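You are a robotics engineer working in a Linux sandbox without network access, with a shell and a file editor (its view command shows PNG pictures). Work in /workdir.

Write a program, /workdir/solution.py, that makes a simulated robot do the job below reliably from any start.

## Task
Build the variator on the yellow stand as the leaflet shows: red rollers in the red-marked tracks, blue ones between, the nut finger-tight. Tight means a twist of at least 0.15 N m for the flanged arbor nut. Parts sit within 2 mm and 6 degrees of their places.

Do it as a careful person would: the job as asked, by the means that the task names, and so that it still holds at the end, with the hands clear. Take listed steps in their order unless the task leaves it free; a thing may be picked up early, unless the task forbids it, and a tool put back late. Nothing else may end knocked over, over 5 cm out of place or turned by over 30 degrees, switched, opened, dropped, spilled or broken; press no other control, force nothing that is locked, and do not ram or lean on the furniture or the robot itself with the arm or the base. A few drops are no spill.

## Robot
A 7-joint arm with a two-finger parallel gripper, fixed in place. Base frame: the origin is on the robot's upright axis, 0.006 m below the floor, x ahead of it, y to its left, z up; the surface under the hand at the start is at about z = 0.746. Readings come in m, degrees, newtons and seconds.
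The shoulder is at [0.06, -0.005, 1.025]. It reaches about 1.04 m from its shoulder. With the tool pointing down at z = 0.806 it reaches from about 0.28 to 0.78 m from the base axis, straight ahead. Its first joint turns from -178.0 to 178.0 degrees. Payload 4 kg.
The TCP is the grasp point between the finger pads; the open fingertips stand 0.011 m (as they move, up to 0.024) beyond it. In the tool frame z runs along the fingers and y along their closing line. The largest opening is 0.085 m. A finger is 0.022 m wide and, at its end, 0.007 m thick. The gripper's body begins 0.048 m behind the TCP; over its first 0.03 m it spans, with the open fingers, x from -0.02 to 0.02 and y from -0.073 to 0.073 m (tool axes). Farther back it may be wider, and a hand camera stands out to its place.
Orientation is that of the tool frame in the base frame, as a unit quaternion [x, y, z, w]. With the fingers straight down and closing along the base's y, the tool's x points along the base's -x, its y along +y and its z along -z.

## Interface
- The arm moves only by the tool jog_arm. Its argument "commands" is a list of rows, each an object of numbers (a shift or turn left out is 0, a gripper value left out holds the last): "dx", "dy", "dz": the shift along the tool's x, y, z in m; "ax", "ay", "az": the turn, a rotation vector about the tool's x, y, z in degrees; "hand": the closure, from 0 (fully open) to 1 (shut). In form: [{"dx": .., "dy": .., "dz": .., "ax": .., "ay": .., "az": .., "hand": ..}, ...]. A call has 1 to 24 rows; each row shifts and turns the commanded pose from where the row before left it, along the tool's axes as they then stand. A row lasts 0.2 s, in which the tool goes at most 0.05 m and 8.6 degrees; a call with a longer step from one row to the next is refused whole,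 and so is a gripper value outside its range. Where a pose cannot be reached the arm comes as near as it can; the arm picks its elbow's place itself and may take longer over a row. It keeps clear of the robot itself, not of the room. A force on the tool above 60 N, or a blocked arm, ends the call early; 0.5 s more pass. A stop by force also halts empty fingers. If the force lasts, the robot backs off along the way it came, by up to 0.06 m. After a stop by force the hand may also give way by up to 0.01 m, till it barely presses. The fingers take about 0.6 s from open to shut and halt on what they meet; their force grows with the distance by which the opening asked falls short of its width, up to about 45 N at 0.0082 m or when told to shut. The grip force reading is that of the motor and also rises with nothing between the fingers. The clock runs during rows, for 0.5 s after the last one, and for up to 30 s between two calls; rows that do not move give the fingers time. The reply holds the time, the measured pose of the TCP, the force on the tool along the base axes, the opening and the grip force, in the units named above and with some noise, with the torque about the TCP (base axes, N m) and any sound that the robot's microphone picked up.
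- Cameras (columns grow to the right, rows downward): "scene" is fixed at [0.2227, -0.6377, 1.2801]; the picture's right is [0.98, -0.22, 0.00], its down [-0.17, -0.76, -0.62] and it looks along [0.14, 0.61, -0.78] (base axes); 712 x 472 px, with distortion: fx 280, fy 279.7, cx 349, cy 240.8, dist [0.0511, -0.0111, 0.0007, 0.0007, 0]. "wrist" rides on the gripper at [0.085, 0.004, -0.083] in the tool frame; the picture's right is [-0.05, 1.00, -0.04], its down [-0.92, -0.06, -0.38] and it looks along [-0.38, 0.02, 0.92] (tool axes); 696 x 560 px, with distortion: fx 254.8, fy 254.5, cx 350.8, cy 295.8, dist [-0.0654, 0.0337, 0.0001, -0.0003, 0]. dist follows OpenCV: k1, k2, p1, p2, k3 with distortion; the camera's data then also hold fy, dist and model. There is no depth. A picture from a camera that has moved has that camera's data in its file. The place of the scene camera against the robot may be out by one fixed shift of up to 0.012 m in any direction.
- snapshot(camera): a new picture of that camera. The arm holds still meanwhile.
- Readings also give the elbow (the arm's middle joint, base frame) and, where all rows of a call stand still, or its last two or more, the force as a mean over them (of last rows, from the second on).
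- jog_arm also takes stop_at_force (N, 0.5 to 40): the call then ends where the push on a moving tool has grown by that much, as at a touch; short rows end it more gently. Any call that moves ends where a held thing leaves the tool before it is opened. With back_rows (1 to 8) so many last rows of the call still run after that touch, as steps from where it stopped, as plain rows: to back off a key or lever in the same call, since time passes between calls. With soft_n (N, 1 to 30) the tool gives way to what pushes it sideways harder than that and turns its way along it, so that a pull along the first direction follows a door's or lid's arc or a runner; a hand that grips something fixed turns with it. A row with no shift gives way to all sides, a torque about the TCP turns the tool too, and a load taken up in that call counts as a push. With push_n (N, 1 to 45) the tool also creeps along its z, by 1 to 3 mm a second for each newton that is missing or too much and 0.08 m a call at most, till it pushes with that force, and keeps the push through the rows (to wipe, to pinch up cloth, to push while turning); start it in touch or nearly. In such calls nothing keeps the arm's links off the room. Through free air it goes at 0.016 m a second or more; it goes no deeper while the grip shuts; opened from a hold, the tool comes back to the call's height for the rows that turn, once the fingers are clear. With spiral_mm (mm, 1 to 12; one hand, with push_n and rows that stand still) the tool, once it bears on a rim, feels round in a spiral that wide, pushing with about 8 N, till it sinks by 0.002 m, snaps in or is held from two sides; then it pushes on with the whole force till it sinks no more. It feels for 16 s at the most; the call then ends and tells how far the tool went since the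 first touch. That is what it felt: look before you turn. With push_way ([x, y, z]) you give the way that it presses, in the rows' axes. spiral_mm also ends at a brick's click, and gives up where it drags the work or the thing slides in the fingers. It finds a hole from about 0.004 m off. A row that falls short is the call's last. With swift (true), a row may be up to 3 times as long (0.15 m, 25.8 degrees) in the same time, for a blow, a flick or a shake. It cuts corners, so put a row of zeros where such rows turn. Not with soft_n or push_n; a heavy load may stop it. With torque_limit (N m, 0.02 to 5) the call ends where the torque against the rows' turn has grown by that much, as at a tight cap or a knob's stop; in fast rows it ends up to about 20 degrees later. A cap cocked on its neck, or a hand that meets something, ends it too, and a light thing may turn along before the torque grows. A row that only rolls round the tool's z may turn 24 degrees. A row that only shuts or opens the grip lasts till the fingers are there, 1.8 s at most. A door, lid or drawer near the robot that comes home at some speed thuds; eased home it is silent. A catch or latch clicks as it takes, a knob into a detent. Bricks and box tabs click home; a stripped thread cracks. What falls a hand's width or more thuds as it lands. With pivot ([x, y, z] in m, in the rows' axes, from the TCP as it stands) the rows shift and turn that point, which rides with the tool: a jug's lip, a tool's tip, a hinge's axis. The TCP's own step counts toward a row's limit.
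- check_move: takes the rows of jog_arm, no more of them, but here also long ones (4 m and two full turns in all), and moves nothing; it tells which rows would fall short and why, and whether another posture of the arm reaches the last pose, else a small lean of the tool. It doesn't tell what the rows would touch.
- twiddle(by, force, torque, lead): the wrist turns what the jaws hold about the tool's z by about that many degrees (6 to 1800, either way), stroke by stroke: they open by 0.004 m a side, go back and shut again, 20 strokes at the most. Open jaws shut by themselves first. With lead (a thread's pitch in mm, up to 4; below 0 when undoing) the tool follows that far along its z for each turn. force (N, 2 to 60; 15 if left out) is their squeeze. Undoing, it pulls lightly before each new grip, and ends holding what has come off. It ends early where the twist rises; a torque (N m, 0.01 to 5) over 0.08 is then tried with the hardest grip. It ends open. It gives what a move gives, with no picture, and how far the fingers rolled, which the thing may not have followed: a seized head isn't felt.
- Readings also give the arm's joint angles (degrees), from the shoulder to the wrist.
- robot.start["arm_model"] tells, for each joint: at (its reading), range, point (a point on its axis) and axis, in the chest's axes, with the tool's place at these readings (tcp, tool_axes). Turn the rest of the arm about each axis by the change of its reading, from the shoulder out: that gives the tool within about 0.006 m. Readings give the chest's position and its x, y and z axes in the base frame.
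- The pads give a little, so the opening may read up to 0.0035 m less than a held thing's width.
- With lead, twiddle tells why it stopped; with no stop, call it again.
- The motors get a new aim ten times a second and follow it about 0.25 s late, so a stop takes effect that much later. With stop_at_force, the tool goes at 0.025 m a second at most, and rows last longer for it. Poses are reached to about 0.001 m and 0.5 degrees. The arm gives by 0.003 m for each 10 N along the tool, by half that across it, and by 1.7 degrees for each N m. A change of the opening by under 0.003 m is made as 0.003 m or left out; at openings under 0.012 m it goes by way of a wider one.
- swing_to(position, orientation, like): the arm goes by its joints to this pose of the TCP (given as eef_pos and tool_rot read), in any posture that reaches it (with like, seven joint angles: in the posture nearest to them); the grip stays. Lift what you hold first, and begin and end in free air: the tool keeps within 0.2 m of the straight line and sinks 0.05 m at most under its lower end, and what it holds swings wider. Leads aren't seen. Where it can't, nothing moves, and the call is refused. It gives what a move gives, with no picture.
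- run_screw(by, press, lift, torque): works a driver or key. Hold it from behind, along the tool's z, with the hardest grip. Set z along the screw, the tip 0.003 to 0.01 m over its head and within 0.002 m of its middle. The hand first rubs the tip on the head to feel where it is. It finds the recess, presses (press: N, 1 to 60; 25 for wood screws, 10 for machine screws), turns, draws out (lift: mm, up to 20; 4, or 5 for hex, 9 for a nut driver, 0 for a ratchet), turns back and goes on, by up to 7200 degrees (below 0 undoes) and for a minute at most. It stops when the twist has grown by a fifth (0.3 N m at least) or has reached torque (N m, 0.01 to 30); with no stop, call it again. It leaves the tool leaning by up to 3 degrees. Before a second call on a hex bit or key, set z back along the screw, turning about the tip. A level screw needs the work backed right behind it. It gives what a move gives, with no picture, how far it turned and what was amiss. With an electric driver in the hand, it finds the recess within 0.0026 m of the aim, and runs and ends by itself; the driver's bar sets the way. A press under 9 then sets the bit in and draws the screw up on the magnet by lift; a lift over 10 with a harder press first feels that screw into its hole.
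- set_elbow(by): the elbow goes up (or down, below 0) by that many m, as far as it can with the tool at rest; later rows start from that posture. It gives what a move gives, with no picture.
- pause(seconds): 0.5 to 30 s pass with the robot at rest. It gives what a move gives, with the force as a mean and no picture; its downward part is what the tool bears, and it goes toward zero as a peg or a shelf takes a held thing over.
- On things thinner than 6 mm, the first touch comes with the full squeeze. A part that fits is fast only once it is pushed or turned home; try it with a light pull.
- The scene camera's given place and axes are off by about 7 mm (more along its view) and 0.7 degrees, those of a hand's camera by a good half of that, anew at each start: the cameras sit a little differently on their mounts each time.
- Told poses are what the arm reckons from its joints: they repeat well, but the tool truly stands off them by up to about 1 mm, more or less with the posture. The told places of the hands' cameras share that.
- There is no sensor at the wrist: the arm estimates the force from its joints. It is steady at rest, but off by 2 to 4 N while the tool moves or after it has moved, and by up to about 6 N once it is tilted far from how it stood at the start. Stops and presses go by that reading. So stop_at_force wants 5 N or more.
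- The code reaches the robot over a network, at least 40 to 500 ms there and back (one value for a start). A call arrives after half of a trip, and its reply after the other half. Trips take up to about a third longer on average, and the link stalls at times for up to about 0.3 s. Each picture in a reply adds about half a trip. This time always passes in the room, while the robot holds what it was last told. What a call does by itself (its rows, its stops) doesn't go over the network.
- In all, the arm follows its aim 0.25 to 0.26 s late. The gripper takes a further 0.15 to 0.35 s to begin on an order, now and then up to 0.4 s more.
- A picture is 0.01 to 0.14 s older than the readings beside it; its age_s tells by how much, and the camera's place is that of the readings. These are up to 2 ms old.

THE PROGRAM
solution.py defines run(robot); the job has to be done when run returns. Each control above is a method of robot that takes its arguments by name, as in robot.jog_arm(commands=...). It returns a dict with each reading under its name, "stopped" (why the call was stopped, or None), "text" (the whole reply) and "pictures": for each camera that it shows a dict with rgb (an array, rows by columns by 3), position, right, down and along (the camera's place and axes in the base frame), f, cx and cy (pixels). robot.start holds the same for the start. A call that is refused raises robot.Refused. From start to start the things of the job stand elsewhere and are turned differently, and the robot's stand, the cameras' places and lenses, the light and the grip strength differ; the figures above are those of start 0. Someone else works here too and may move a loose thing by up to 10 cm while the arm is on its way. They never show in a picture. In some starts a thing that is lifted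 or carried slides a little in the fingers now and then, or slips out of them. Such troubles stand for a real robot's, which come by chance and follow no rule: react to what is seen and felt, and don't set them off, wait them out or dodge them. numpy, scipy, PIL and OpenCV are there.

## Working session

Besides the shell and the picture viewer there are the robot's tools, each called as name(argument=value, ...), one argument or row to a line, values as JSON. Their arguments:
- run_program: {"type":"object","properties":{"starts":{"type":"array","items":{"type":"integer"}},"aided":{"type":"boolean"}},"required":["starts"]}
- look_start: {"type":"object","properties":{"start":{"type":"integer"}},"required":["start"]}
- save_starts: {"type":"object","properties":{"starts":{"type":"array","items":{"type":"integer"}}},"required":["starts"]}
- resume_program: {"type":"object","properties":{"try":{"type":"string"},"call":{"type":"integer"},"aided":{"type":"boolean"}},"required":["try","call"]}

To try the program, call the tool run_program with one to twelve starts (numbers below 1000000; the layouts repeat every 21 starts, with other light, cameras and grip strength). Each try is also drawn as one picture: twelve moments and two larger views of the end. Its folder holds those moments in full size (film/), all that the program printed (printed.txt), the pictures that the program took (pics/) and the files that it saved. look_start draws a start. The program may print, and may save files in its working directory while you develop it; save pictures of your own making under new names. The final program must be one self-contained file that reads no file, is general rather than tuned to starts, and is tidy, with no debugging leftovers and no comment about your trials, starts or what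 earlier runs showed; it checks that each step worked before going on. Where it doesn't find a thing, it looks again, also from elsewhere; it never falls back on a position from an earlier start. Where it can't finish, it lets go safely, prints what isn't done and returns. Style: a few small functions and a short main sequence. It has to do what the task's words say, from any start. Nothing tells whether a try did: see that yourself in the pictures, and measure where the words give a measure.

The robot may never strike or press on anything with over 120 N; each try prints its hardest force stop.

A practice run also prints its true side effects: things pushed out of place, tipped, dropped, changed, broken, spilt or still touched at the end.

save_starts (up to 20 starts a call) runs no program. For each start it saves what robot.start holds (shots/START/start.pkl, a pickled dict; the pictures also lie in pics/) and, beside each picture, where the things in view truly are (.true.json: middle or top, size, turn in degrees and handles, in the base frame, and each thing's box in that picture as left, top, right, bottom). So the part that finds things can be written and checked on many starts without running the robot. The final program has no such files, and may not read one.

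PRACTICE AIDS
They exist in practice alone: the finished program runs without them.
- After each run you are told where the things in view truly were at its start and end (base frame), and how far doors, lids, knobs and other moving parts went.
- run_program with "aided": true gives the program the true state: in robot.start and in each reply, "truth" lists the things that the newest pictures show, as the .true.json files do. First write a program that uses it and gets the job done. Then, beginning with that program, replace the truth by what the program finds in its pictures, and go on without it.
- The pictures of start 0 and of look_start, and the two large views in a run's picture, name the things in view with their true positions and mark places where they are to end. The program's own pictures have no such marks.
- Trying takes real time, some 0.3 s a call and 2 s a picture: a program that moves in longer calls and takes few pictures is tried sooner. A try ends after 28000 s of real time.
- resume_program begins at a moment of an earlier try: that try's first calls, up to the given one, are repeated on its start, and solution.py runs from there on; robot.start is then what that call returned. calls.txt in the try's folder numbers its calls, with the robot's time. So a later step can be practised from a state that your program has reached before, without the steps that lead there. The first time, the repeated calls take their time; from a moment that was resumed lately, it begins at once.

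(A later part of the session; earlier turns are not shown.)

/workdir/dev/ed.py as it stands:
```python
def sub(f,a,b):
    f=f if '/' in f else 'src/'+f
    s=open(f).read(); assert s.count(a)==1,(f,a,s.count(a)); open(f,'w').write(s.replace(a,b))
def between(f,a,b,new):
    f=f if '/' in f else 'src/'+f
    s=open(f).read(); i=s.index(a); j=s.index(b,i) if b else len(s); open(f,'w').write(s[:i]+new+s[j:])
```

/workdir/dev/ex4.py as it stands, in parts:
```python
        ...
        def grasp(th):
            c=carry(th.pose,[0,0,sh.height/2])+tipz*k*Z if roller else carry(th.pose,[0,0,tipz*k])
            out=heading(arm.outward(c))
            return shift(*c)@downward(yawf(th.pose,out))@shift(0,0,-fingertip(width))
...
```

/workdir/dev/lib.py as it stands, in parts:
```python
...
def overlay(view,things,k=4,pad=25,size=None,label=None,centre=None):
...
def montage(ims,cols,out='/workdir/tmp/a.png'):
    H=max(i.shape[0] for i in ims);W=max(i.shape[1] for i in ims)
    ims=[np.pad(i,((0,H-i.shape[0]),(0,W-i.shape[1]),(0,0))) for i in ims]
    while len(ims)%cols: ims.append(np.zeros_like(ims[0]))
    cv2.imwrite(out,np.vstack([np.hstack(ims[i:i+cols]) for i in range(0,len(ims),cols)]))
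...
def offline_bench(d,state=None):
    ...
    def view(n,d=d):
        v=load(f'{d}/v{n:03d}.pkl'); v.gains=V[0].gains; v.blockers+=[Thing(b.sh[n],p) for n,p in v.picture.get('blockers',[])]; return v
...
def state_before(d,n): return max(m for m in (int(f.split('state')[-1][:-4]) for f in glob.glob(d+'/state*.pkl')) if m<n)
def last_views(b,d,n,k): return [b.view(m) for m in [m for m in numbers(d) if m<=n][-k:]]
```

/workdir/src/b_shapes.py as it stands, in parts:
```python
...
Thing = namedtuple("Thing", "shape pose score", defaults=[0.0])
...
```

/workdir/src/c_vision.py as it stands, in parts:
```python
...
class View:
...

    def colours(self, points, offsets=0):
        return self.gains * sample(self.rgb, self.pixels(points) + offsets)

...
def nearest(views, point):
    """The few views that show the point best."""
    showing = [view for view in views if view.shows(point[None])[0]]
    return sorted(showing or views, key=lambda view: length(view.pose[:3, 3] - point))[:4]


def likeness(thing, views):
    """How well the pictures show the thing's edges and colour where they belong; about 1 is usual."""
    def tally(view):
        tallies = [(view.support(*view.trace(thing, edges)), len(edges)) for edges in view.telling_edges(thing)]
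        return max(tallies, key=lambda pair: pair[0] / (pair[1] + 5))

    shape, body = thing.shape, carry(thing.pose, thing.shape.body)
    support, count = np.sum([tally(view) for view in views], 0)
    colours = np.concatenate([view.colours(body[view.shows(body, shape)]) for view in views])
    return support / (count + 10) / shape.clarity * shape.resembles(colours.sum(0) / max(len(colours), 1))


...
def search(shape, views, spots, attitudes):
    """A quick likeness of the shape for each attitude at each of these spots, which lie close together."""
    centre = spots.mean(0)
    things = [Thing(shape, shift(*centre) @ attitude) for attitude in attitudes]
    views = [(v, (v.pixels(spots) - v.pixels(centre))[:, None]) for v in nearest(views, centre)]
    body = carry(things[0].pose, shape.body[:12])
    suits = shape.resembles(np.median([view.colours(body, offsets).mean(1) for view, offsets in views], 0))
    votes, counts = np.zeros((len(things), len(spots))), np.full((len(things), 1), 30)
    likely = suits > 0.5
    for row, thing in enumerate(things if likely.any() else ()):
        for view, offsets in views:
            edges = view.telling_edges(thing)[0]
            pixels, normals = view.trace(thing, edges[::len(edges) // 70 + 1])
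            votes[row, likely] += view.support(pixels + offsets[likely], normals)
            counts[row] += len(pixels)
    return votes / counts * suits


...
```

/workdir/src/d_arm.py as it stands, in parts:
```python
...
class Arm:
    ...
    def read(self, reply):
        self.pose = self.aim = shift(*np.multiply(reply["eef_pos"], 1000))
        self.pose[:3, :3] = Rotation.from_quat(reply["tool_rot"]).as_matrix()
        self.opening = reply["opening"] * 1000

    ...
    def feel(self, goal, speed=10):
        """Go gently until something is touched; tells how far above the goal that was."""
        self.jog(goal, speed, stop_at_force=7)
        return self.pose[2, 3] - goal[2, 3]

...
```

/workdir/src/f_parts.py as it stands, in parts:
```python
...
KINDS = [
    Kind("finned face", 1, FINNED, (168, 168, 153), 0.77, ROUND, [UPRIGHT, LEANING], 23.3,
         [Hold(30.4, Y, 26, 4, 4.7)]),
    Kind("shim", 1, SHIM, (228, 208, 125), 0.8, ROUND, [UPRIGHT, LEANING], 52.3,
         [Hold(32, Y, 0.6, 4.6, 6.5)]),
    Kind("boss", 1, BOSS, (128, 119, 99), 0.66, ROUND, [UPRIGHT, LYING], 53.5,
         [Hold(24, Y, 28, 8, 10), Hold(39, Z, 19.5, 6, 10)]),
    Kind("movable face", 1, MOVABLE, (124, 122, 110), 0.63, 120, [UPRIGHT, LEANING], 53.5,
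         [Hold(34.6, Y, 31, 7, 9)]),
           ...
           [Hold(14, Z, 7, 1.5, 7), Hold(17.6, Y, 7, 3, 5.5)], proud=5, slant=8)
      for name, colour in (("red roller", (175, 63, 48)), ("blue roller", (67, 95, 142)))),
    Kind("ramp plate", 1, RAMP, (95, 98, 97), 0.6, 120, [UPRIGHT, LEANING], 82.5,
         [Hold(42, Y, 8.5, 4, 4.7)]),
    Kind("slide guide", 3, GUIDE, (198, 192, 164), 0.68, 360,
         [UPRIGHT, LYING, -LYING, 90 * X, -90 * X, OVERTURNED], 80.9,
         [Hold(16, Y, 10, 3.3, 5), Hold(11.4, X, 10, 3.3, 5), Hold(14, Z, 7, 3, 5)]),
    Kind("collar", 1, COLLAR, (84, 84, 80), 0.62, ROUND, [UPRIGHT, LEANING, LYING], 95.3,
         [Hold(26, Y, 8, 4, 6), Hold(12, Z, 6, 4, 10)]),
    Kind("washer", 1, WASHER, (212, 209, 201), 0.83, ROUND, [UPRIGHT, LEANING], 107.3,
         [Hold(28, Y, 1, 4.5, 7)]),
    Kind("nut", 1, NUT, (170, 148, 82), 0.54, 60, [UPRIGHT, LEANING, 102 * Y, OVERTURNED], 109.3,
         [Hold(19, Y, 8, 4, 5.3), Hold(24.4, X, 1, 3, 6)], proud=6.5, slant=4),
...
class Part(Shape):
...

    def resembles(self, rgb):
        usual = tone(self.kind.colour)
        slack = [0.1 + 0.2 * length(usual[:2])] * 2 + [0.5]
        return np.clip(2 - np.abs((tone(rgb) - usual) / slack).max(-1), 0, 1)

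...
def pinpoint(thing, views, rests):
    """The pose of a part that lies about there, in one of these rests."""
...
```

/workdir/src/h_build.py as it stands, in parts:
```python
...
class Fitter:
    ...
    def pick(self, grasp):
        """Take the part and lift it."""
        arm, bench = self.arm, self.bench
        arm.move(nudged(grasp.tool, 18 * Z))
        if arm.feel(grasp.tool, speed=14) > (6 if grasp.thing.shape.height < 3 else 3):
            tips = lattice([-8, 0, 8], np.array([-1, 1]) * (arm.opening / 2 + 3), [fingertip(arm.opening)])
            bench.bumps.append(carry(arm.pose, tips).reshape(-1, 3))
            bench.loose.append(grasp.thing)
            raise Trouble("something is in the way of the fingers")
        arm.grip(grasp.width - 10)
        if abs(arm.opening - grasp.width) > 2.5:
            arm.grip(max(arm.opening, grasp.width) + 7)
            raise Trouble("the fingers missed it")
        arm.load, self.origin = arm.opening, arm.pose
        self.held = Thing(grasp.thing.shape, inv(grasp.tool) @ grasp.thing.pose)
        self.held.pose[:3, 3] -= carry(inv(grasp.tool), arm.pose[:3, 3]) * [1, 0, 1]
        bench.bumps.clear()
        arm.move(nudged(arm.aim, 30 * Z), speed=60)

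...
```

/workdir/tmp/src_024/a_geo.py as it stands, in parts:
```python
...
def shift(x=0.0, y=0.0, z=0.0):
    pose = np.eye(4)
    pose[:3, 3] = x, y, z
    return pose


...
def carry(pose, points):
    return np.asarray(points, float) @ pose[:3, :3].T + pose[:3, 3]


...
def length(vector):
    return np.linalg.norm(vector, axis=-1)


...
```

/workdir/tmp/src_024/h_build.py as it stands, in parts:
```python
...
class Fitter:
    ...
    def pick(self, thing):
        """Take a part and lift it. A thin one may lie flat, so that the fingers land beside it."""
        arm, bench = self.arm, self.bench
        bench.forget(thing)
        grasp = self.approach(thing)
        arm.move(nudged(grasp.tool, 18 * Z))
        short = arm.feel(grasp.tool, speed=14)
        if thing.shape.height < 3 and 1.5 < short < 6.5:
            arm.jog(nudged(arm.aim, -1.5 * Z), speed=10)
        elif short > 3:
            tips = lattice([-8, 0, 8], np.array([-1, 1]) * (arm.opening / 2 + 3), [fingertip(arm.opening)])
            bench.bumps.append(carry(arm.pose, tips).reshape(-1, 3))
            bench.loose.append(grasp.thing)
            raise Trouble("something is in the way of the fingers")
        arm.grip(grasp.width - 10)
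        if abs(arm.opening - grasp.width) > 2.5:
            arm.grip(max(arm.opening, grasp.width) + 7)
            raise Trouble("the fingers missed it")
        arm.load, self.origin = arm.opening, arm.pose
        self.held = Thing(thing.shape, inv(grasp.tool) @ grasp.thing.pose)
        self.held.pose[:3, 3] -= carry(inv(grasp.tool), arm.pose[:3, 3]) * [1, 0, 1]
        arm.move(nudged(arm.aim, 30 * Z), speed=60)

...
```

View /workdir/tmp/a.png

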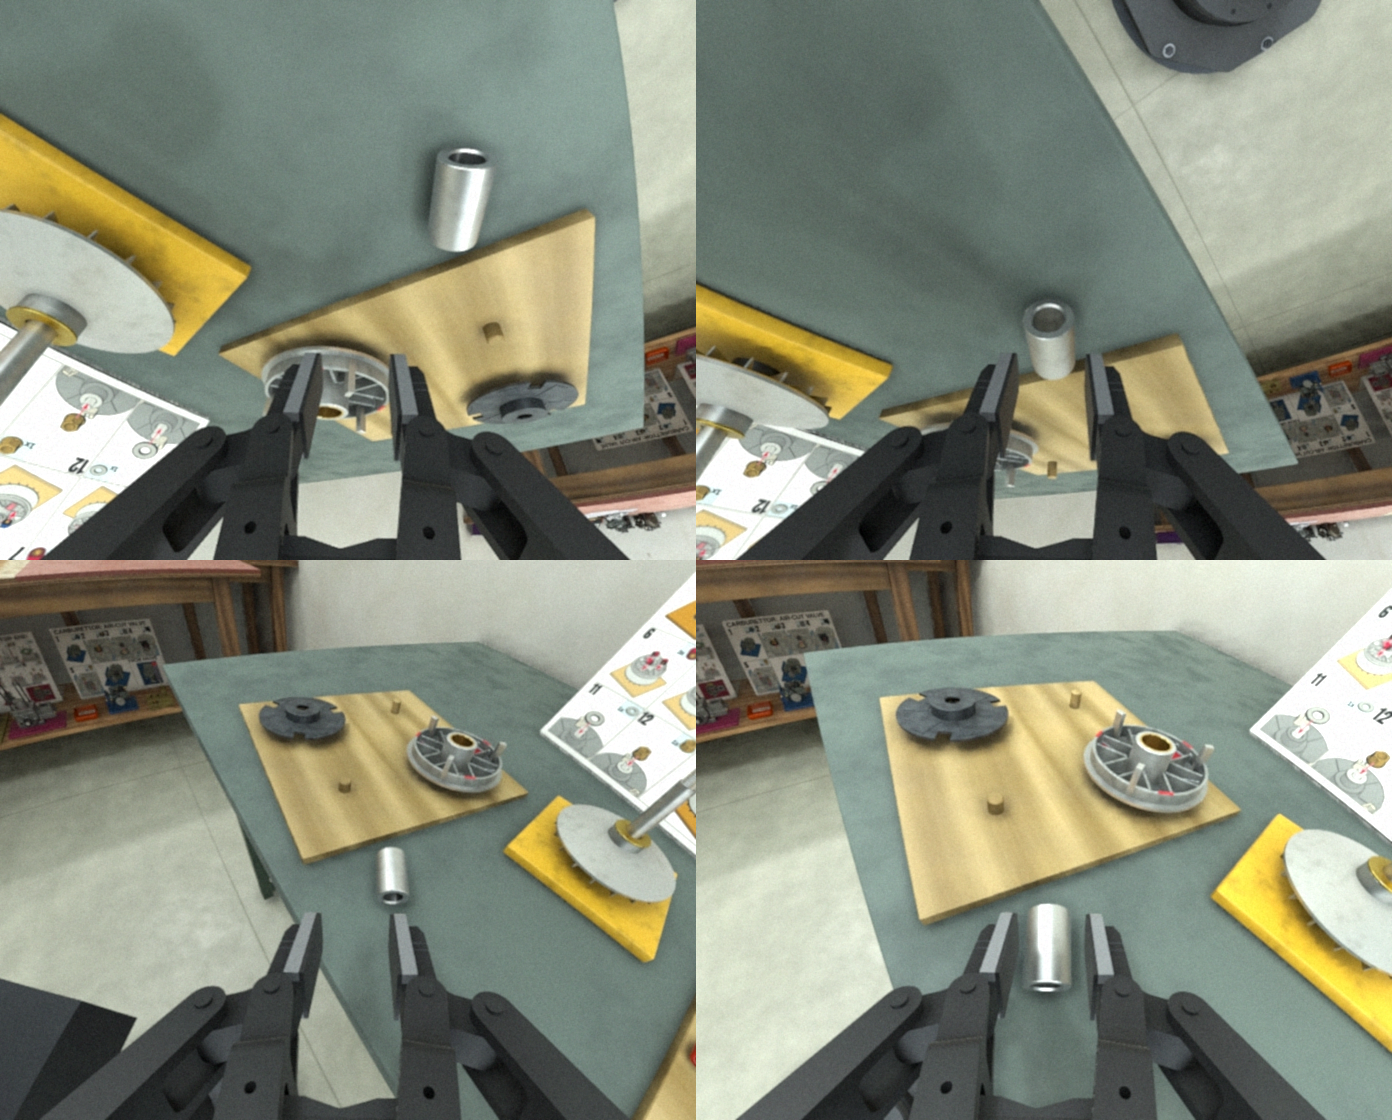

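```bash
cd /workdir && python3 - <<'E'
exec(open('dev/ed.py').read())
for a,b in (('(168, 168, 153)','(180, 181, 181)'),('(228, 208, 125)','(190, 172, 105)'),('(128, 119, 99)','(145, 139, 128)'),('(124, 122, 110)','(126, 123, 118)'),('(175, 63, 48)','(172, 63, 53)'),('(67, 95, 142)','(66, 96, 166)'),('(95, 98, 97)','(88, 91, 97)'),('(198, 192, 164)','(182, 178, 159)'),('(84, 84, 80)','(80, 79, 81)'),('(212, 209, 201)','(190, 189, 189)'),('(170, 148, 82)','(158, 134, 71)')): sub('f_parts.py',a,b)
E
python3 dev/sum.py 028_start68 | cut -c1-150 | grep -v 'SEEK\|FAULT drop$\|heard' | head -70
```

```text
== 028_start68
   k 0.923 stand 569
   finned face: [34] grasp finned face 0.91 [ 802.1 -170.8 20. ] r762 t7 truth[ 1. 0. -0.1] t7 | tilt 13 yaw 4 w 28.1 0s
   [48] look_for finned face 2s 1.04 [ 748. -235. 23.] t0
   shim: [84] TROUBLE it is not where it was seen
   [92] look_for shim 1s 1.00 [ 270. -493. 18.] t0
   [99] TROUBLE it is not where it was seen
   [107] look_for shim 1s 1.02 [ 270. -493. 18.] t0
   [114] TROUBLE it is not where it was seen
   [122] look_for shim 6s MISSING
   [129] look_for shim 7s 0.73 [686. -89. 14.] t39
   [133] TROUBLE it is not where it was seen
   [141] look_for shim 7s MISSING
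   [148] look_for shim 7s MISSING
   [164] look_for shim 4s 1.08 [ 270. -493. 18.] t0
   [171] TROUBLE it is not where it was seen
   [179] look_for shim 7s MISSING
   [186] look_for shim 8s MISSING
   [202] look_for shim 22s MISSING
   [202] NOT CONFIRMED [0. 0.4 0. ] 0.00 truth[-206.8 -107.3 -30.2] t0
   [202] WEAK 1.07 [ 270. -493. 18.] t0
   [209] TROUBLE it is not where it was seen
   [217] look_for shim 8s MISSING
   [224] look_for shim 8s MISSING
   [240] look_for shim 24s MISSING
   [240] NOT CONFIRMED [-0.3 0.6 -0. ] 0.00 truth[-206.5 -107.5 -30.1] t0 FREE -0.00 [ 6.9 1.3 -3.2] lean[ 9.1 -12.9] yaw-1.0
   [240] WEAK 0.71 [599. -67. 22.] t40
   [244] TROUBLE it is not where it was seen
   [244] SKIPPED shim
   [266] look_for boss 14s 0.67 [ 510. -241. 20.] t90
   [273] grasp boss 0.75 [ 510.2 -243.1 19.7] r512 t90 truth[ 0. -0.2 -0.6] t90 | tilt 0 yaw 86 w 36.0 0s
   [281] grasp boss 0.60 [ 509.7 -243.2 19. ] r511 t90 truth[ 0.4 0.2 -1.4] t90 | tilt 0 yaw 86 w 36.0 1s
   [285] TROUBLE it cannot be built in as it is held
   [285] LAY_DOWN
   [292] grasp boss 0.00 [ 508.3 -504.3 10.5] r675 t90 truth[-172.5 183.7 69.9] t90 | tilt -25 yaw -87 w 22.1 1s
   [300] grasp boss 0.63 [ 507.3 -501.9 11.2] r672 t90 truth[ 0.4 -0.6 -1.5] t90 | tilt -25 yaw -87 w 22.1 1s
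   [304] TROUBLE it cannot be built in as it is held
   [304] LAY_DOWN
   [305] REFUSED swing_to it found no way there; nothing moved
   [312] grasp boss 0.00 [ 508. -504.1 17.7] r675 t0 truth[-1.6 0.1 5.3] t90 | tilt 0 yaw -1 w 22.1 0s
   [329] hold [-0. 0.2 -0.1] [ 0.3 -0.8 6. ] 1.14 truth[-0.1 -0.6 -1. ] t180
   [362] look_for movable face 43s 0.75 [ 576. -328. 19.] t22
   [411] look_for red roller 4s 0.86 [ 321. -670. 15.] t90
   [516] look_for blue roller 6s 1.12 [ 306. -688. 17.] t0
   [579] grasp blue roller 1.07 [ 304.7 -688. 14.8] r730 t0 truth[ 0.6 0.7 -1. ] t90 | tilt -30 yaw 106 w 16.2 1s
   [583] TROUBLE it cannot be built in as it is held
   [583] LAY_DOWN
   [590] grasp blue roller 0.00 [ 507.7 -501.4 16. ] r672 t90 truth[ 61.8 267.7 -0.5] t90 | tilt 0 yaw -12 w 12.9 0s
   [607] face [-0.1 -0.2 -0. ] [ 0. 0. -4.3] 0.93 err 0.4 spin -8.4
   [640] look_for ramp plate 9s 1.04 [ 596. -160. 21.] t10
   [689] look_for slide guide 12s 0.82 [ 389. -459. 6.] t0
   [752] grasp slide guide 1.05 [ 321.5 -744.9 6.3] r790 t0 truth[ 0.6 -0.4 -0.9] t0 | tilt 15 yaw 3 w 10.5 0s
   [754] TROUBLE something is in the way of the fingers
   [769] grasp slide guide 1.07 [ 321.5 -744.7 6. ] r789 t0 truth[ 0.8 -0.3 -1.2] t0 | tilt 15 yaw 3 w 10.5 0s
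   [771] TROUBLE something is in the way of the fingers
   [786] grasp slide guide 1.04 [ 321.6 -744.8 6.4] r790 t0 truth[ 0.6 -0.3 -0.9] t0 | tilt 15 yaw 3 w 10.5 0s
   [788] TROUBLE something is in the way of the fingers
   [803] grasp slide guide 1.04 [ 321.5 -744.7 5.7] r789 t0 truth[ 0.9 -0.4 -1.4] t0 | tilt 15 yaw 3 w 10.5 0s
   [805] TROUBLE something is in the way of the fingers
   [820] grasp slide guide 1.05 [ 321.6 -744.6 5.8] r789 t0 truth[ 0.9 -0.2 -1.3] t0 | tilt 15 yaw 2 w 10.5 0s
   [822] TROUBLE something is in the way of the fingers
   [837] grasp slide guide 1.05 [ 321.6 -744.9 6.4] r790 t0 truth[ 0.4 -0.3 -0.8] t0 | tilt 15 yaw 3 w 10.5 0s
   [839] TROUBLE something is in the way of the fingers
   [854] grasp slide guide 1.04 [ 321.6 -744.9 6. ] r790 t0 truth[ 0.6 -0.4 -1.2] t0 | tilt 15 yaw 3 w 10.5 0s
   [856] TROUBLE something is in the way of the fingers
   [871] grasp slide guide 1.04 [ 321.5 -744.9 6.9] r790 t0 truth[ 0.4 -0.4 -0.3] t0 | tilt 15 yaw 3 w 10.5 0s
   [875] TROUBLE it cannot be built in as it is held
   [875] SKIPPED slide guide
   [875] LAY_DOWN
   [904] look_for collar 2s 0.91 [ 353. -507. 14.] t0
```

```bash
cd /workdir && sed -n '/^\[752\]/,/^\[755\]/p;/^\[769\]/,/^\[771\]/p;/^\[871\]/,/^\[876\]/p' runs/028_start68/log.txt | cut -c1-170; cat > tmp/t11.py <<'E'
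exec(open('/workdir/dev/lib.py').read())
d='runs/028_start68'; b=offline_bench(d,state_before(d,99))
ims=[]
p=b.sh['shim']
for n in (84,99):
    V=last_views(b,d,n,2); t=pinpoint(Thing(p,shift(270,-493,b.foot[2]+18)),V,p.kind.rests)
    print(t.score,[likeness(t,[v]) for v in V],[v.colours(carry(t.pose,p.body)).mean(0) for v in V])
    ims+=[overlay(v,t,size=330) for v in V]
p=b.sh['slide guide']
for n in (752,871):
    V=last_views(b,d,n,2); t=pinpoint(Thing(p,shift(321.5,-745,b.foot[2])),V,p.kind.rests)
    ims+=[overlay(v,t,size=330,pad=80) for v in V]
montage(ims,4)
E
python3 tmp/t11.py
```

```text
[752]  grasp slide guide 1.05 [ 321.5 -744.9    6.3] r790 t0 truth[ 0.6 -0.4 -0.9] t0 | tilt 15 yaw 3 w 10.5 0s
[753]     jog_arm 1  [ 321.2 -743.9  795.4] F [-0.1, 2.0, 0.7] M [-0.48, 0.22, -0.34] w 19.3 0.1 q347 [2.2, 30.3, 4.3] t 1330.9 
[754]     jog_arm 7 {'stop_at_force': 7} [ 321.3 -743.6  781.2] F [-0.3, 2.4, 6.4] M [-0.07, 0.36, -0.12] w 19.3 0.5 q347 [1.9, 30.3, 4.6] t 1332.9 
[754]  TROUBLE something is in the way of the fingers
[754] ATTEMPT slide guide
[755]     jog_arm 6  [ 315.7 -729.1  946.4] F [0.5, 0.6, -0.1] M [-0.33, 0.2, -0.24] w 19.3 0.1 q347 [2.4, 17.5, 4.0] t 1335.0 
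[769]  grasp slide guide 1.07 [ 321.5 -744.7    6. ] r789 t0 truth[ 0.8 -0.3 -1.2] t0 | tilt 15 yaw 3 w 10.5 0s
[770]     jog_arm 1  [ 320.  -742.   793.8] F [0.9, -0.1, 0.7] M [-0.1, 0.38, -0.21] w 17.3 0.0 q347 [0.3, 29.9, 4.2] t 1354.9 
[771]     jog_arm 6 {'stop_at_force': 7} [ 321.4 -743.9  781.1] F [-0.7, 1.8, 4.4] M [-0.23, 0.42, -0.01] w 17.3 0.1 q347 [0.3, 29.4, 4.2] t 1356.7 
[871]  grasp slide guide 1.04 [ 321.5 -744.9    6.9] r790 t0 truth[ 0.4 -0.4 -0.3] t0 | tilt 15 yaw 3 w 10.5 0s
[872]     jog_arm 1  [ 321.3 -741.7  796.7] F [-0.1, 0.3, 0.9] M [-0.29, 0.02, -0.28] w 17.6 0.0 q347 [0.5, 29.7, 4.4] t 1495.9 
[873]     jog_arm 7 {'stop_at_force': 7} [ 320.9 -743.9  781. ] F [-1.1, 1.2, 4.0] M [-0.16, -0.03, -0.13] w 18.0 0.5 q347 [0.3, 30.8, 4.8] t 1497.9 
[874]     jog_arm 1  [ 322.1 -744.1  781.2] F [0.1, 1.0, 4.0] M [-0.18, -0.01, -0.18] w 10.8 28.8 q347 [0.4, 30.8, 4.3] t 1499.0 
[875]     jog_arm 3  [ 320.7 -744.1  808.8] F [0.8, 0.2, -0.4] M [-0.16, 0.15, -0.29] w 10.8 28.9 q347 [0.5, 29.2, 4.2] t 1500.2 
[875]  TROUBLE it cannot be built in as it is held
[875] ATTEMPT slide guide
[875] SKIPPED slide guide
[875]  LAY_DOWN
[876]     jog_arm 5  [ 315.5 -729.1  947.2] F [-0.4, 0.4, -2.4] M [-0.26, 0.01, -0.21] w 10.8 28.8 q347 [1.0, 18.3, 3.9] t 1501.8 
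1.1467950122120811 [np.float64(1.0924909803235268), np.float64(0.4357460450773742)] [array([246.73, 232.8 , 140.  ], dtype=float32), array([229.57, 227.35, 213.36], dtype=float32)]
1.1518970162642872 [np.float64(1.1010322253112825), np.float64(0.4424548950929416)] [array([260.98, 245.92, 146.97], dtype=float32), array([252.28, 250.08, 234.54], dtype=float32)]
```

View /workdir/tmp/a.png

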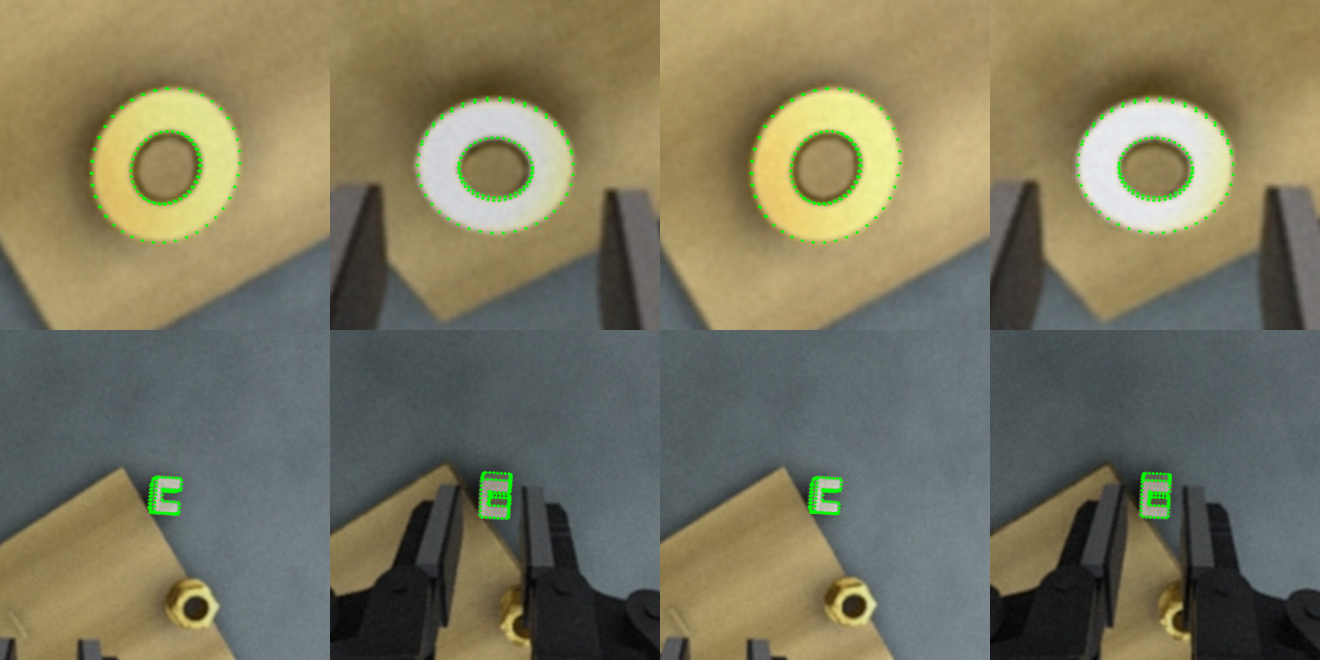

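```bash
cd /workdir && python3 - <<'E'
exec(open('dev/ed.py').read())
sub('b_shapes.py','''    def resembles(self, rgb):
        """How well each colour suits the shape, from 0 to 1."""''','''    def resembles(self, rgb, distance):
        """How well each colour, seen from this distance, suits the shape, from 0 to 1."""''')
sub('f_parts.py','''    def resembles(self, rgb):
''','''    def resembles(self, rgb, distance):
        """From close by, where metal may glare or mirror the hand, colour counts less."""
''')
sub('f_parts.py','''.max(-1), 0, 1)''','''.max(-1), 0.7 * (distance < 200), 1)''')
sub('c_vision.py','''    return support / (count + 10) / shape.clarity * shape.resembles(colours.sum(0) / max(len(colours), 1))
''','''    distance = min(view.distance(body[0]) for view in views)
    return support / (count + 10) / shape.clarity * shape.resembles(colours.sum(0) / max(len(colours), 1), distance)
''')
sub('c_vision.py','''    def colours(self''','''    def distance(self, point):
        return length(point - self.pose[:3, 3])

    def colours(self''')
sub('c_vision.py','''key=lambda view: length(view.pose[:3, 3] - point))''','''key=lambda view: view.distance(point))''')
sub('c_vision.py','''    suits = shape.resembles(np.median([view.colours(body, offsets).mean(1) for view, offsets in views], 0))
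''','''    colours = np.median([view.colours(body, offsets).mean(1) for view, offsets in views], 0)
    suits = shape.resembles(colours, views[0][0].distance(centre))
''')
sub('h_build.py','''        if arm.feel(grasp.tool, speed=14) > (6 if grasp.thing.shape.height < 3 else 3):
''','''        short = arm.feel(grasp.tool, speed=14)
        if short > 3:
''')
sub('h_build.py','''.reshape(-1, 3))
            bench.loose.append(grasp.thing)
''','''.reshape(-1, 3))
        if short > 5.5:
            bench.loose.append(grasp.thing)
''')
E
python3 dev/sum.py 028_start75 | cut -c1-150 | grep -v 'SEEK\|heard' | head -60
```

```text
== 028_start75
   k 0.993 stand 673
   finned face: [38] FAULT drop
   [41] TROUBLE FAULT drop
   [48] look_for finned face 2s 0.99 [ 688. -351. 41.] t19
   shim: [87] FAULT drop
   [90] TROUBLE FAULT drop
   [97] look_for shim 2s 1.02 [ 281. -530. 10.] t0
   [104] grasp shim 1.03 [ 280.1 -529.4 10.1] r573 t0 truth[ 1. -0.6 -0. ] t0 | tilt -20 yaw 4 w 31.8 0s
   [106] TROUBLE something is in the way of the fingers
   [106] grasp shim 1.03 [ 280.1 -529.4 10.1] r573 t0 truth[ 0.2 -1.1 0.3] t0 | tilt -20 yaw -51 w 31.8 0s
   [114] grasp shim 1.07 [ 280.7 -529.4 10.2] r574 t0 truth[ 0.5 -0.5 0.3] t0 | tilt -20 yaw -51 w 31.8 0s
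   [118] TROUBLE the fingers missed it
   [126] look_for shim 2s 1.00 [ 280. -530. 10.] t0
   [133] grasp shim 1.08 [ 280.5 -529.5 9.8] r574 t0 truth[ 0.2 -0.7 0. ] t0 | tilt -20 yaw -52 w 31.8 0s
   [137] TROUBLE the fingers missed it
   [145] look_for shim 2s 1.00 [ 280. -529. 10.] t0
   [152] grasp shim 1.07 [ 280.2 -529.2 10.3] r573 t0 truth[ 0.5 -1. 0.4] t0 | tilt -20 yaw -51 w 31.8 0s
   [156] TROUBLE the fingers missed it
   [164] look_for shim 2s 1.03 [ 280. -529. 10.] t0
   [171] grasp shim 1.09 [ 280.4 -528.3 10. ] r572 t0 truth[ 0.5 -0.8 0.1] t0 | tilt -20 yaw -47 w 31.8 0s
   [175] TROUBLE the fingers missed it
   [183] look_for shim 2s 1.03 [ 279. -528. 10.] t0
   [190] grasp shim 1.08 [ 278.7 -527.9 10. ] r571 t0 truth[ 0. -0.3 0.2] t0 | tilt -20 yaw -51 w 31.8 0s
   [194] TROUBLE the fingers missed it
   [194] SKIPPED shim
   boss: [206] FAULT drop
   [209] TROUBLE FAULT drop
   [216] look_for boss 16s MISSING
   [223] look_for boss 17s MISSING
   [239] look_for boss 65s MISSING
   [239] NOT CONFIRMED [-0.7 0.5 -0.1] 0.00 truth[ 39.4 163.3 -60.7] t90 FREE 0.20 [-3.5 -2.4 12.4] lean[1.5 1.1] yaw15.3
   [239] WEAK 0.60 [ 489. -387. 9.] t90
   [246] TROUBLE it is not where it was seen
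   [254] look_for boss 14s MISSING
   [261] look_for boss 14s MISSING
   [277] look_for boss 61s MISSING
   [277] NOT CONFIRMED [-0.8 2.1 -0. ] 0.29 truth[ 39.5 161.7 -60.7] t90 FREE 0.23 [-0.4 -1.4 13.9] lean[ 3.4 -2.6] yaw3.2
   [277] WEAK 0.63 [ 490. -387. 11.] t90
   [284] TROUBLE it is not where it was seen
   [292] look_for boss 15s MISSING
   [299] look_for boss 16s MISSING
   [315] look_for boss 59s MISSING
   [315] NOT CONFIRMED [-0.7 2.3 0.1] 0.26 truth[ 39.3 161.5 -60.8] t90 FREE 0.19 [-3.2 -2.6 12.9] lean[1.4 1.1] yaw3.0
   [322] look_for boss 14s MISSING
   [329] look_for boss 16s MISSING
   [345] look_for boss 63s MISSING
   [345] NOT CONFIRMED [ 0.6 -2.2 -0.1] 0.18 truth[ 38. 166. -60.6] t90 FREE 0.27 [-0.1 -1.4 11.8] lean[ 3.6 -2.5] yaw10.4
   [352] look_for boss 15s MISSING
   [359] look_for boss 16s MISSING
   [375] look_for boss 66s MISSING
   [375] NOT CONFIRMED [ 0.9 -2.2 -0. ] 0.19 truth[ 37.8 166. -60.7] t90 FREE 0.28 [-0.3 -1.4 9.5] lean[ 3.6 -2.6] yaw1.1
   [382] look_for boss 18s MISSING
   [389] look_for boss 16s MISSING
   [405] look_for boss 62s MISSING
   [405] NOT CONFIRMED [-0.8 0.1 -0. ] -0.00 truth[ 39.4 163.7 -60.7] t90 FREE 0.24 [-0.1 -1.2 10.9] lean[ 3.5 -2.6] yaw-7.7
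   [405] SKIPPED boss
   [405] QUIT
   [405] END cpu 715 mem 447 spin  | SKIPPED shim
SKIPPED boss
```

```bash
cd /workdir && sed -n '/^\[104\]/,/^\[107\]/p;/^\[114\]/,/^\[118\]/p;/^\[133\]/,/^\[137\]/p' runs/028_start75/log.txt | cut -c1-150;  sed -n '/^\[133\]/,/^\[137\]/p;/^\[152\]/,/^\[156\]/p' runs/028_start71/log.txt | cut -c1-150; cat dev/x_flat.py; python3 dev/sum.py 028_start74 | cut -c1-140 | grep -v 'SEEK\|heard\|\] FAULT' | head -70
```

```text
[104]  grasp shim 1.03 [ 280.1 -529.4   10.1] r573 t0 truth[ 1.  -0.6 -0. ] t0 | tilt -20 yaw 4 w 31.8 0s
[105]     jog_arm 1  [ 279.8 -528.5  790.9] F [-0.7, 0.5, 1.2] M [-0.16, -0.21, -0.02] w 38.9 0.0 q347 [0.6, 44.8, 3.2] t 211.4 
[106]     jog_arm 7 {'stop_at_force': 7} [ 281.1 -529.4  780.9] F [1.8, -0.7, 1.3] M [0.13, 0.17, -0.07] w 38.9 0.1 q347 [0.8, 45.2, 3.4] t 213.8 STOP
[106]  TROUBLE something is in the way of the fingers
[106] ATTEMPT shim
[106]  grasp shim 1.03 [ 280.1 -529.4   10.1] r573 t0 truth[ 0.2 -1.1  0.3] t0 | tilt -20 yaw -51 w 31.8 0s
[107]     jog_arm 6  [ 279.6 -529.4  939.7] F [0.4, -0.1, -2.9] M [0.08, 0.07, -0.06] w 38.9 0.0 q347 [1.5, 31.6, 4.1] t 215.9 
[114]  grasp shim 1.07 [ 280.7 -529.4   10.2] r574 t0 truth[ 0.5 -0.5  0.3] t0 | tilt -20 yaw -51 w 31.8 0s
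[115]     jog_arm 1  [ 281.9 -527.6  790.3] F [1.3, 0.8, -1.1] M [-0.07, 0.2, 0.13] w 38.9 0.0 q347 [2.4, 57.6, -37.8] t 227.4 
[116]     jog_arm 7 {'stop_at_force': 7} [ 282.5 -527.8  774.8] F [3.6, 1.4, 3.4] M [-0.02, 0.2, 0.08] w 38.9 0.0 q347 [2.4, 57.9, -37.3] t 229.6 
[117]     jog_arm 1  [ 281.5 -530.7  776.9] F [1.5, -1.9, 5.1] M [0.13, 0.17, -0.02] w 21.6 0.1 q347 [2.5, 57.7, -37.3] t 231.1 
[118]     jog_arm 1  [ 281.2 -530.8  777. ] F [1.6, 0.2, -1.5] M [0.07, 0.17, -0.04] w 38.9 0.1 q347 [2.5, 57.7, -37.3] t 232.9 
[133]  grasp shim 1.08 [ 280.5 -529.5    9.8] r574 t0 truth[ 0.2 -0.7  0. ] t0 | tilt -20 yaw -52 w 31.8 0s
[134]     jog_arm 1  [ 280.6 -528.2  790.8] F [1.9, -0.6, -1.0] M [0.13, 0.22, 0.15] w 38.9 0.1 q347 [2.6, 57.4, -38.5] t 259.2 
[135]     jog_arm 7 {'stop_at_force': 7} [ 280.7 -528.6  774.4] F [3.2, 0.5, 0.5] M [-0.06, 0.36, 0.05] w 39.2 0.4 q347 [2.5, 58.4, -37.7] t 261.4 
[136]     jog_arm 1  [ 279.8 -530.6  777.2] F [0.7, -0.5, 4.6] M [-0.06, 0.26, -0.06] w 22.0 0.1 q347 [2.6, 58.2, -37.8] t 262.8 
[137]     jog_arm 1  [ 280.  -530.4  777.3] F [1.7, 1.1, -2.0] M [-0.08, 0.13, -0.08] w 39.2 0.0 q347 [2.6, 58.3, -37.8] t 264.5 
[133]  grasp shim 1.06 [ 206.4 -473.9    0.9] r496 t0 truth[ 0.1 -0.5 -0.3] t180 | tilt -20 yaw -0 w 31.4 0s
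[134]     jog_arm 1  [ 206.7 -473.   781.7] F [-0.9, 1.3, 1.1] M [-0.14, -0.16, 0.06] w 38.8 0.1 q347 [0.9, 70.5, 0.4] t 253.0 
[135]     jog_arm 7 {'stop_at_force': 7} [ 205.5 -472.7  765.2] F [-1.1, 3.4, 4.1] M [-0.19, -0.06, 0.21] w 38.8 0.0 q347 [1.0, 70.9, 0.5] t 255.2 
[136]     jog_arm 1  [ 205.9 -475.1  767.8] F [-1.0, -0.3, 6.9] M [-0.03, 0.13, -0.1] w 21.7 0.1 q347 [1.0, 70.9, 0.5] t 256.8 
[137]     jog_arm 1  [ 205.9 -475.1  767.9] F [-0.3, 0.6, -0.6] M [0.05, 0.13, -0.1] w 38.5 0.0 q347 [1.0, 71.0, 0.5] t 258.6 
[152]  grasp shim 1.08 [ 204.7 -474.3    0.9] r496 t0  | tilt -20 yaw -2 w 31.4 0s
[153]     jog_arm 1  [ 204.3 -473.1  781.5] F [0.3, 2.4, -2.4] M [-0.06, -0.01, 0.11] w 38.8 0.0 q347 [2.5, 70.8, 0.4] t 281.7 
[154]     jog_arm 7 {'stop_at_force': 7} [ 204.2 -473.1  765.1] F [-0.8, 2.1, 3.0] M [-0.18, -0.15, 0.09] w 39.2 0.1 q347 [2.5, 71.0, 0.5] t 283.9 
[155]     jog_arm 1  [ 204.4 -473.4  766.2] F [0.3, -0.2, 3.1] M [0.06, 0.0, 0.0] w 30.4 27.4 q347 [2.5, 71.2, 0.5] t 285.6 
[156]     jog_arm 3  [ 204.  -473.1  794. ] F [0.5, 0.3, -2.3] M [0.12, 0.11, -0.13] w 30.4 27.2 q347 [2.7, 70.6, 0.5] t 287.0 

@_wrap(Bench,'look_for')
def _(old,self,part,*a):
    if part.kind.name in ('shim','washer','finned face','movable face','ramp plate'): old(self,part,*a)
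@_wrap(Fitter,'install')
def _(old,self,part):
    if part.kind.name not in ('shim','washer'): return
    arm,bench=self.arm,self.bench
    mine=lambda:[t for t in bench.loose if t.shape is part][0]
    self.pick(mine()); self.lay_down(); thing=mine(); bench.forget(thing)
    self.seek(part); thing=mine(); bench.forget(thing)
    for press,sq,tilt in ((3,4,12),(3,4,20),(3,4,30),(1.5,10,20),(0,4,20),(3,3,-20),(6,4,20),(3,4,7),(3,10,30)):
        try:
            g=self.approach(thing); thing=g.thing
            tool=shift(*middle(thing)-4*Z)@downward(heading(g.tool[:,0]))@turn(tilt*Y)@shift(10*np.sign(tilt),0,-fingertip(g.width))
            arm.grip(g.width+3.5)
            arm.move(nudged(tool,25*Z)); arm.move(nudged(tool,18*Z)); short=arm.feel(tool,14)
            if press: arm.jog(nudged(arm.aim,-press*Z),10)
            F=arm.robot.last['contact_force'][2]; z=arm.pose[2,3]
            arm.grip(g.width-sq); w=arm.opening; F2=arm.robot.last['contact_force'][2]; ff=arm.robot.last['finger_force']; dz=arm.pose[2,3]-z
            arm.jog(nudged(arm.aim,30*Z),40); w2=arm.opening; f2=arm.robot.last['finger_force']; self.look()
            t=[t for t in arm.robot.seen if t['name'].startswith(_NAMES[part.kind.name])]
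            print(part.kind.name,f'press {press} sq {sq} tilt {tilt}: width {g.width:.1f} short {short:.1f} F {F} -> {F2} dz {dz:.1f} w {w:.1f} {ff} -> {w2:.1f} {f2}',t and (round(t[0]['centre'][2]*1000-bench.foot[2]),t[0]['tilt']))
            arm.move(nudged(tool,10*Z)); arm.feel(tool); arm.grip(g.width+7); arm.move(nudged(arm.aim,30*Z))
        except Trouble as e:
            print('trouble',e); self.seek(part); thing=mine(); bench.forget(thing)
    bench.loose.append(thing)
== 028_start74
   k 0.979 stand 620
   [41] TROUBLE FAULT drop
   [48] look_for finned face 2s 0.97 [ 774. -111. 25.] t0
   [92] TROUBLE FAULT drop
   [99] look_for shim 1s 1.12 [ 424. -405. 1.] t0
   [106] grasp shim 1.13 [ 423.4 -404.5 1. ] r544 t0 truth[ 0.4 -0.1 -1. ] t0 | tilt -20 yaw -1 w 31.3 0s
   [110] TROUBLE the fingers missed it
   [118] look_for shim 1s 1.12 [ 424. -405. 2.] t0
   [125] grasp shim 1.12 [ 423.8 -405. 1.5] r544 t0 truth[ 0. -0.2 -0.3] t0 | tilt -20 yaw -1 w 31.3 0s
   [129] TROUBLE the fingers missed it
   [137] look_for shim 1s 1.12 [ 424. -405. 1.] t0
   [144] grasp shim 1.12 [ 423.1 -404.7 1. ] r544 t0 truth[ 0.4 -0.5 -1. ] t0 | tilt -20 yaw -2 w 31.3 0s
   [148] TROUBLE the fingers missed it
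   [156] look_for shim 1s 1.12 [ 423. -405. 1.] t0
   [163] grasp shim 1.12 [ 422.8 -405.1 1.1] r544 t0 truth[ 0.4 -1. -0.9] t0 | tilt -20 yaw -2 w 31.3 0s
   [167] TROUBLE the fingers missed it
   [175] look_for shim 1s 1.13 [ 422. -406. 2.] t0
   [182] grasp shim 1.12 [ 422.1 -405.9 1.5] r544 t0 truth[ 0.5 -0.6 -0.6] t0 | tilt -20 yaw -0 w 31.3 0s
   [186] TROUBLE the fingers missed it
   [194] look_for shim 1s 1.12 [ 422. -406. 1.] t0
   [201] grasp shim 1.12 [ 421.2 -406.1 1. ] r543 t0 truth[ 0.1 -0.7 -0.9] t0 | tilt -20 yaw -2 w 31.3 0s
   [205] TROUBLE the fingers missed it
   [205] SKIPPED shim
   [220] TROUBLE FAULT drop
   [227] look_for boss 11s 0.83 [ 565. -171. 20.] t90
   [234] grasp boss 0.64 [ 564.3 -171.2 21.3] r533 t90 truth[ 0.8 -0.3 -0. ] t90 | tilt -30 yaw 7 w 23.5 0s
   [238] TROUBLE it cannot be built in as it is held
   [238] LAY_DOWN
   [245] grasp boss 0.00 [ 438.8 -327. 20.3] r500 t0 truth[ -4.2 -200.6 -0.5] t90 | tilt 0 yaw 1 w 23.5 0s
   [253] grasp boss 0.71 [ 438.1 -328.8 19.3] r501 t0 truth[ 0.1 0.2 -0.5] t0 | tilt -0 yaw -1 w 23.5 0s
   [288] TROUBLE FAULT drop
   [295] look_for movable face 11s 0.92 [ 589. -294. 31.] t14
   [337] TROUBLE FAULT drop
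   [344] look_for red roller 7s MISSING
   [351] look_for red roller 4s 0.78 [ 695. -399. 10.] t90
   [414] grasp red roller 1.11 [ 696.3 -398.2 8.1] r751 t0 truth[-0.4 -0.3 0.6] t90 | tilt -30 yaw -110 w 17.2 6s
   [422] grasp red roller 1.10 [ 696.7 -398.2 7.7] r751 t0 truth[-0.4 -0.1 0. ] t90 | tilt -30 yaw -108 w 17.2 3s
   [424] TROUBLE something is in the way of the fingers
   [424] grasp red roller 1.10 [ 696.7 -398.2 7.7] r751 t0 truth[-0.1 0.4 -0.1] t90 | tilt -30 yaw 157 w 17.2 2s
   [432] grasp red roller 1.23 [ 697.4 -399.7 6.7] r752 t0 truth[ 0.7 0.9 -1.7] t90 | tilt -30 yaw 164 w 17.2 2s
   [436] TROUBLE it cannot be built in as it is held
   [436] LAY_DOWN
   [443] grasp red roller 0.00 [ 460.5 -303.4 16.5] r502 t90 truth[ 52. -78.8 -52.1] t6 | tilt 0 yaw -68 w 13.7 0s
   [486] TROUBLE FAULT drop
   [493] look_for blue roller 5s 1.00 [ 399. -594. 18.] t90
   [591] TROUBLE FAULT drop
   [598] look_for ramp plate 7s 1.26 [ 598. -132. 15.] t0
   [640] TROUBLE FAULT drop
   [647] look_for slide guide 65s MISSING
   [654] look_for slide guide 42s 0.67 [ 375. -541. 1.] t56
   [721] TROUBLE it is not where it was seen
   [729] look_for slide guide 69s MISSING
   [736] look_for slide guide 68s MISSING
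   [752] look_for slide guide 193s MISSING
   [752] NOT CONFIRMED [-0.8 -0.4 -0. ] 0.06 truth[-66.6 -35.7 -0.4] t0
   [752] WEAK 0.57 [ 423. -404. -3.] t90
   [756] TROUBLE it is not where it was seen
   [764] look_for slide guide 61s MISSING
   [771] look_for slide guide 68s MISSING
   [787] look_for slide guide 212s MISSING
   [787] NOT CONFIRMED [-0.7 -0.3 -0. ] 0.04 truth[-66.6 -35.8 -0.4] t0
   [787] WEAK 0.54 [636. -60. 12.] t91
   [791] TROUBLE it is not where it was seen
   [799] look_for slide guide 73s MISSING
   [806] look_for slide guide 66s MISSING
   [822] look_for slide guide 210s MISSING
   [822] NOT CONFIRMED [-0.9 -0.5 -0. ] 0.03 truth[-66.5 -35.6 -0.4] t0 FREE 0.06 [ 2.7 5.5 -1.2] lean[ 24. -11.] yaw-1.6
   [822] WEAK 0.77 [ 515. -334. 107.] t146
   [826] TROUBLE it is not where it was seen
```

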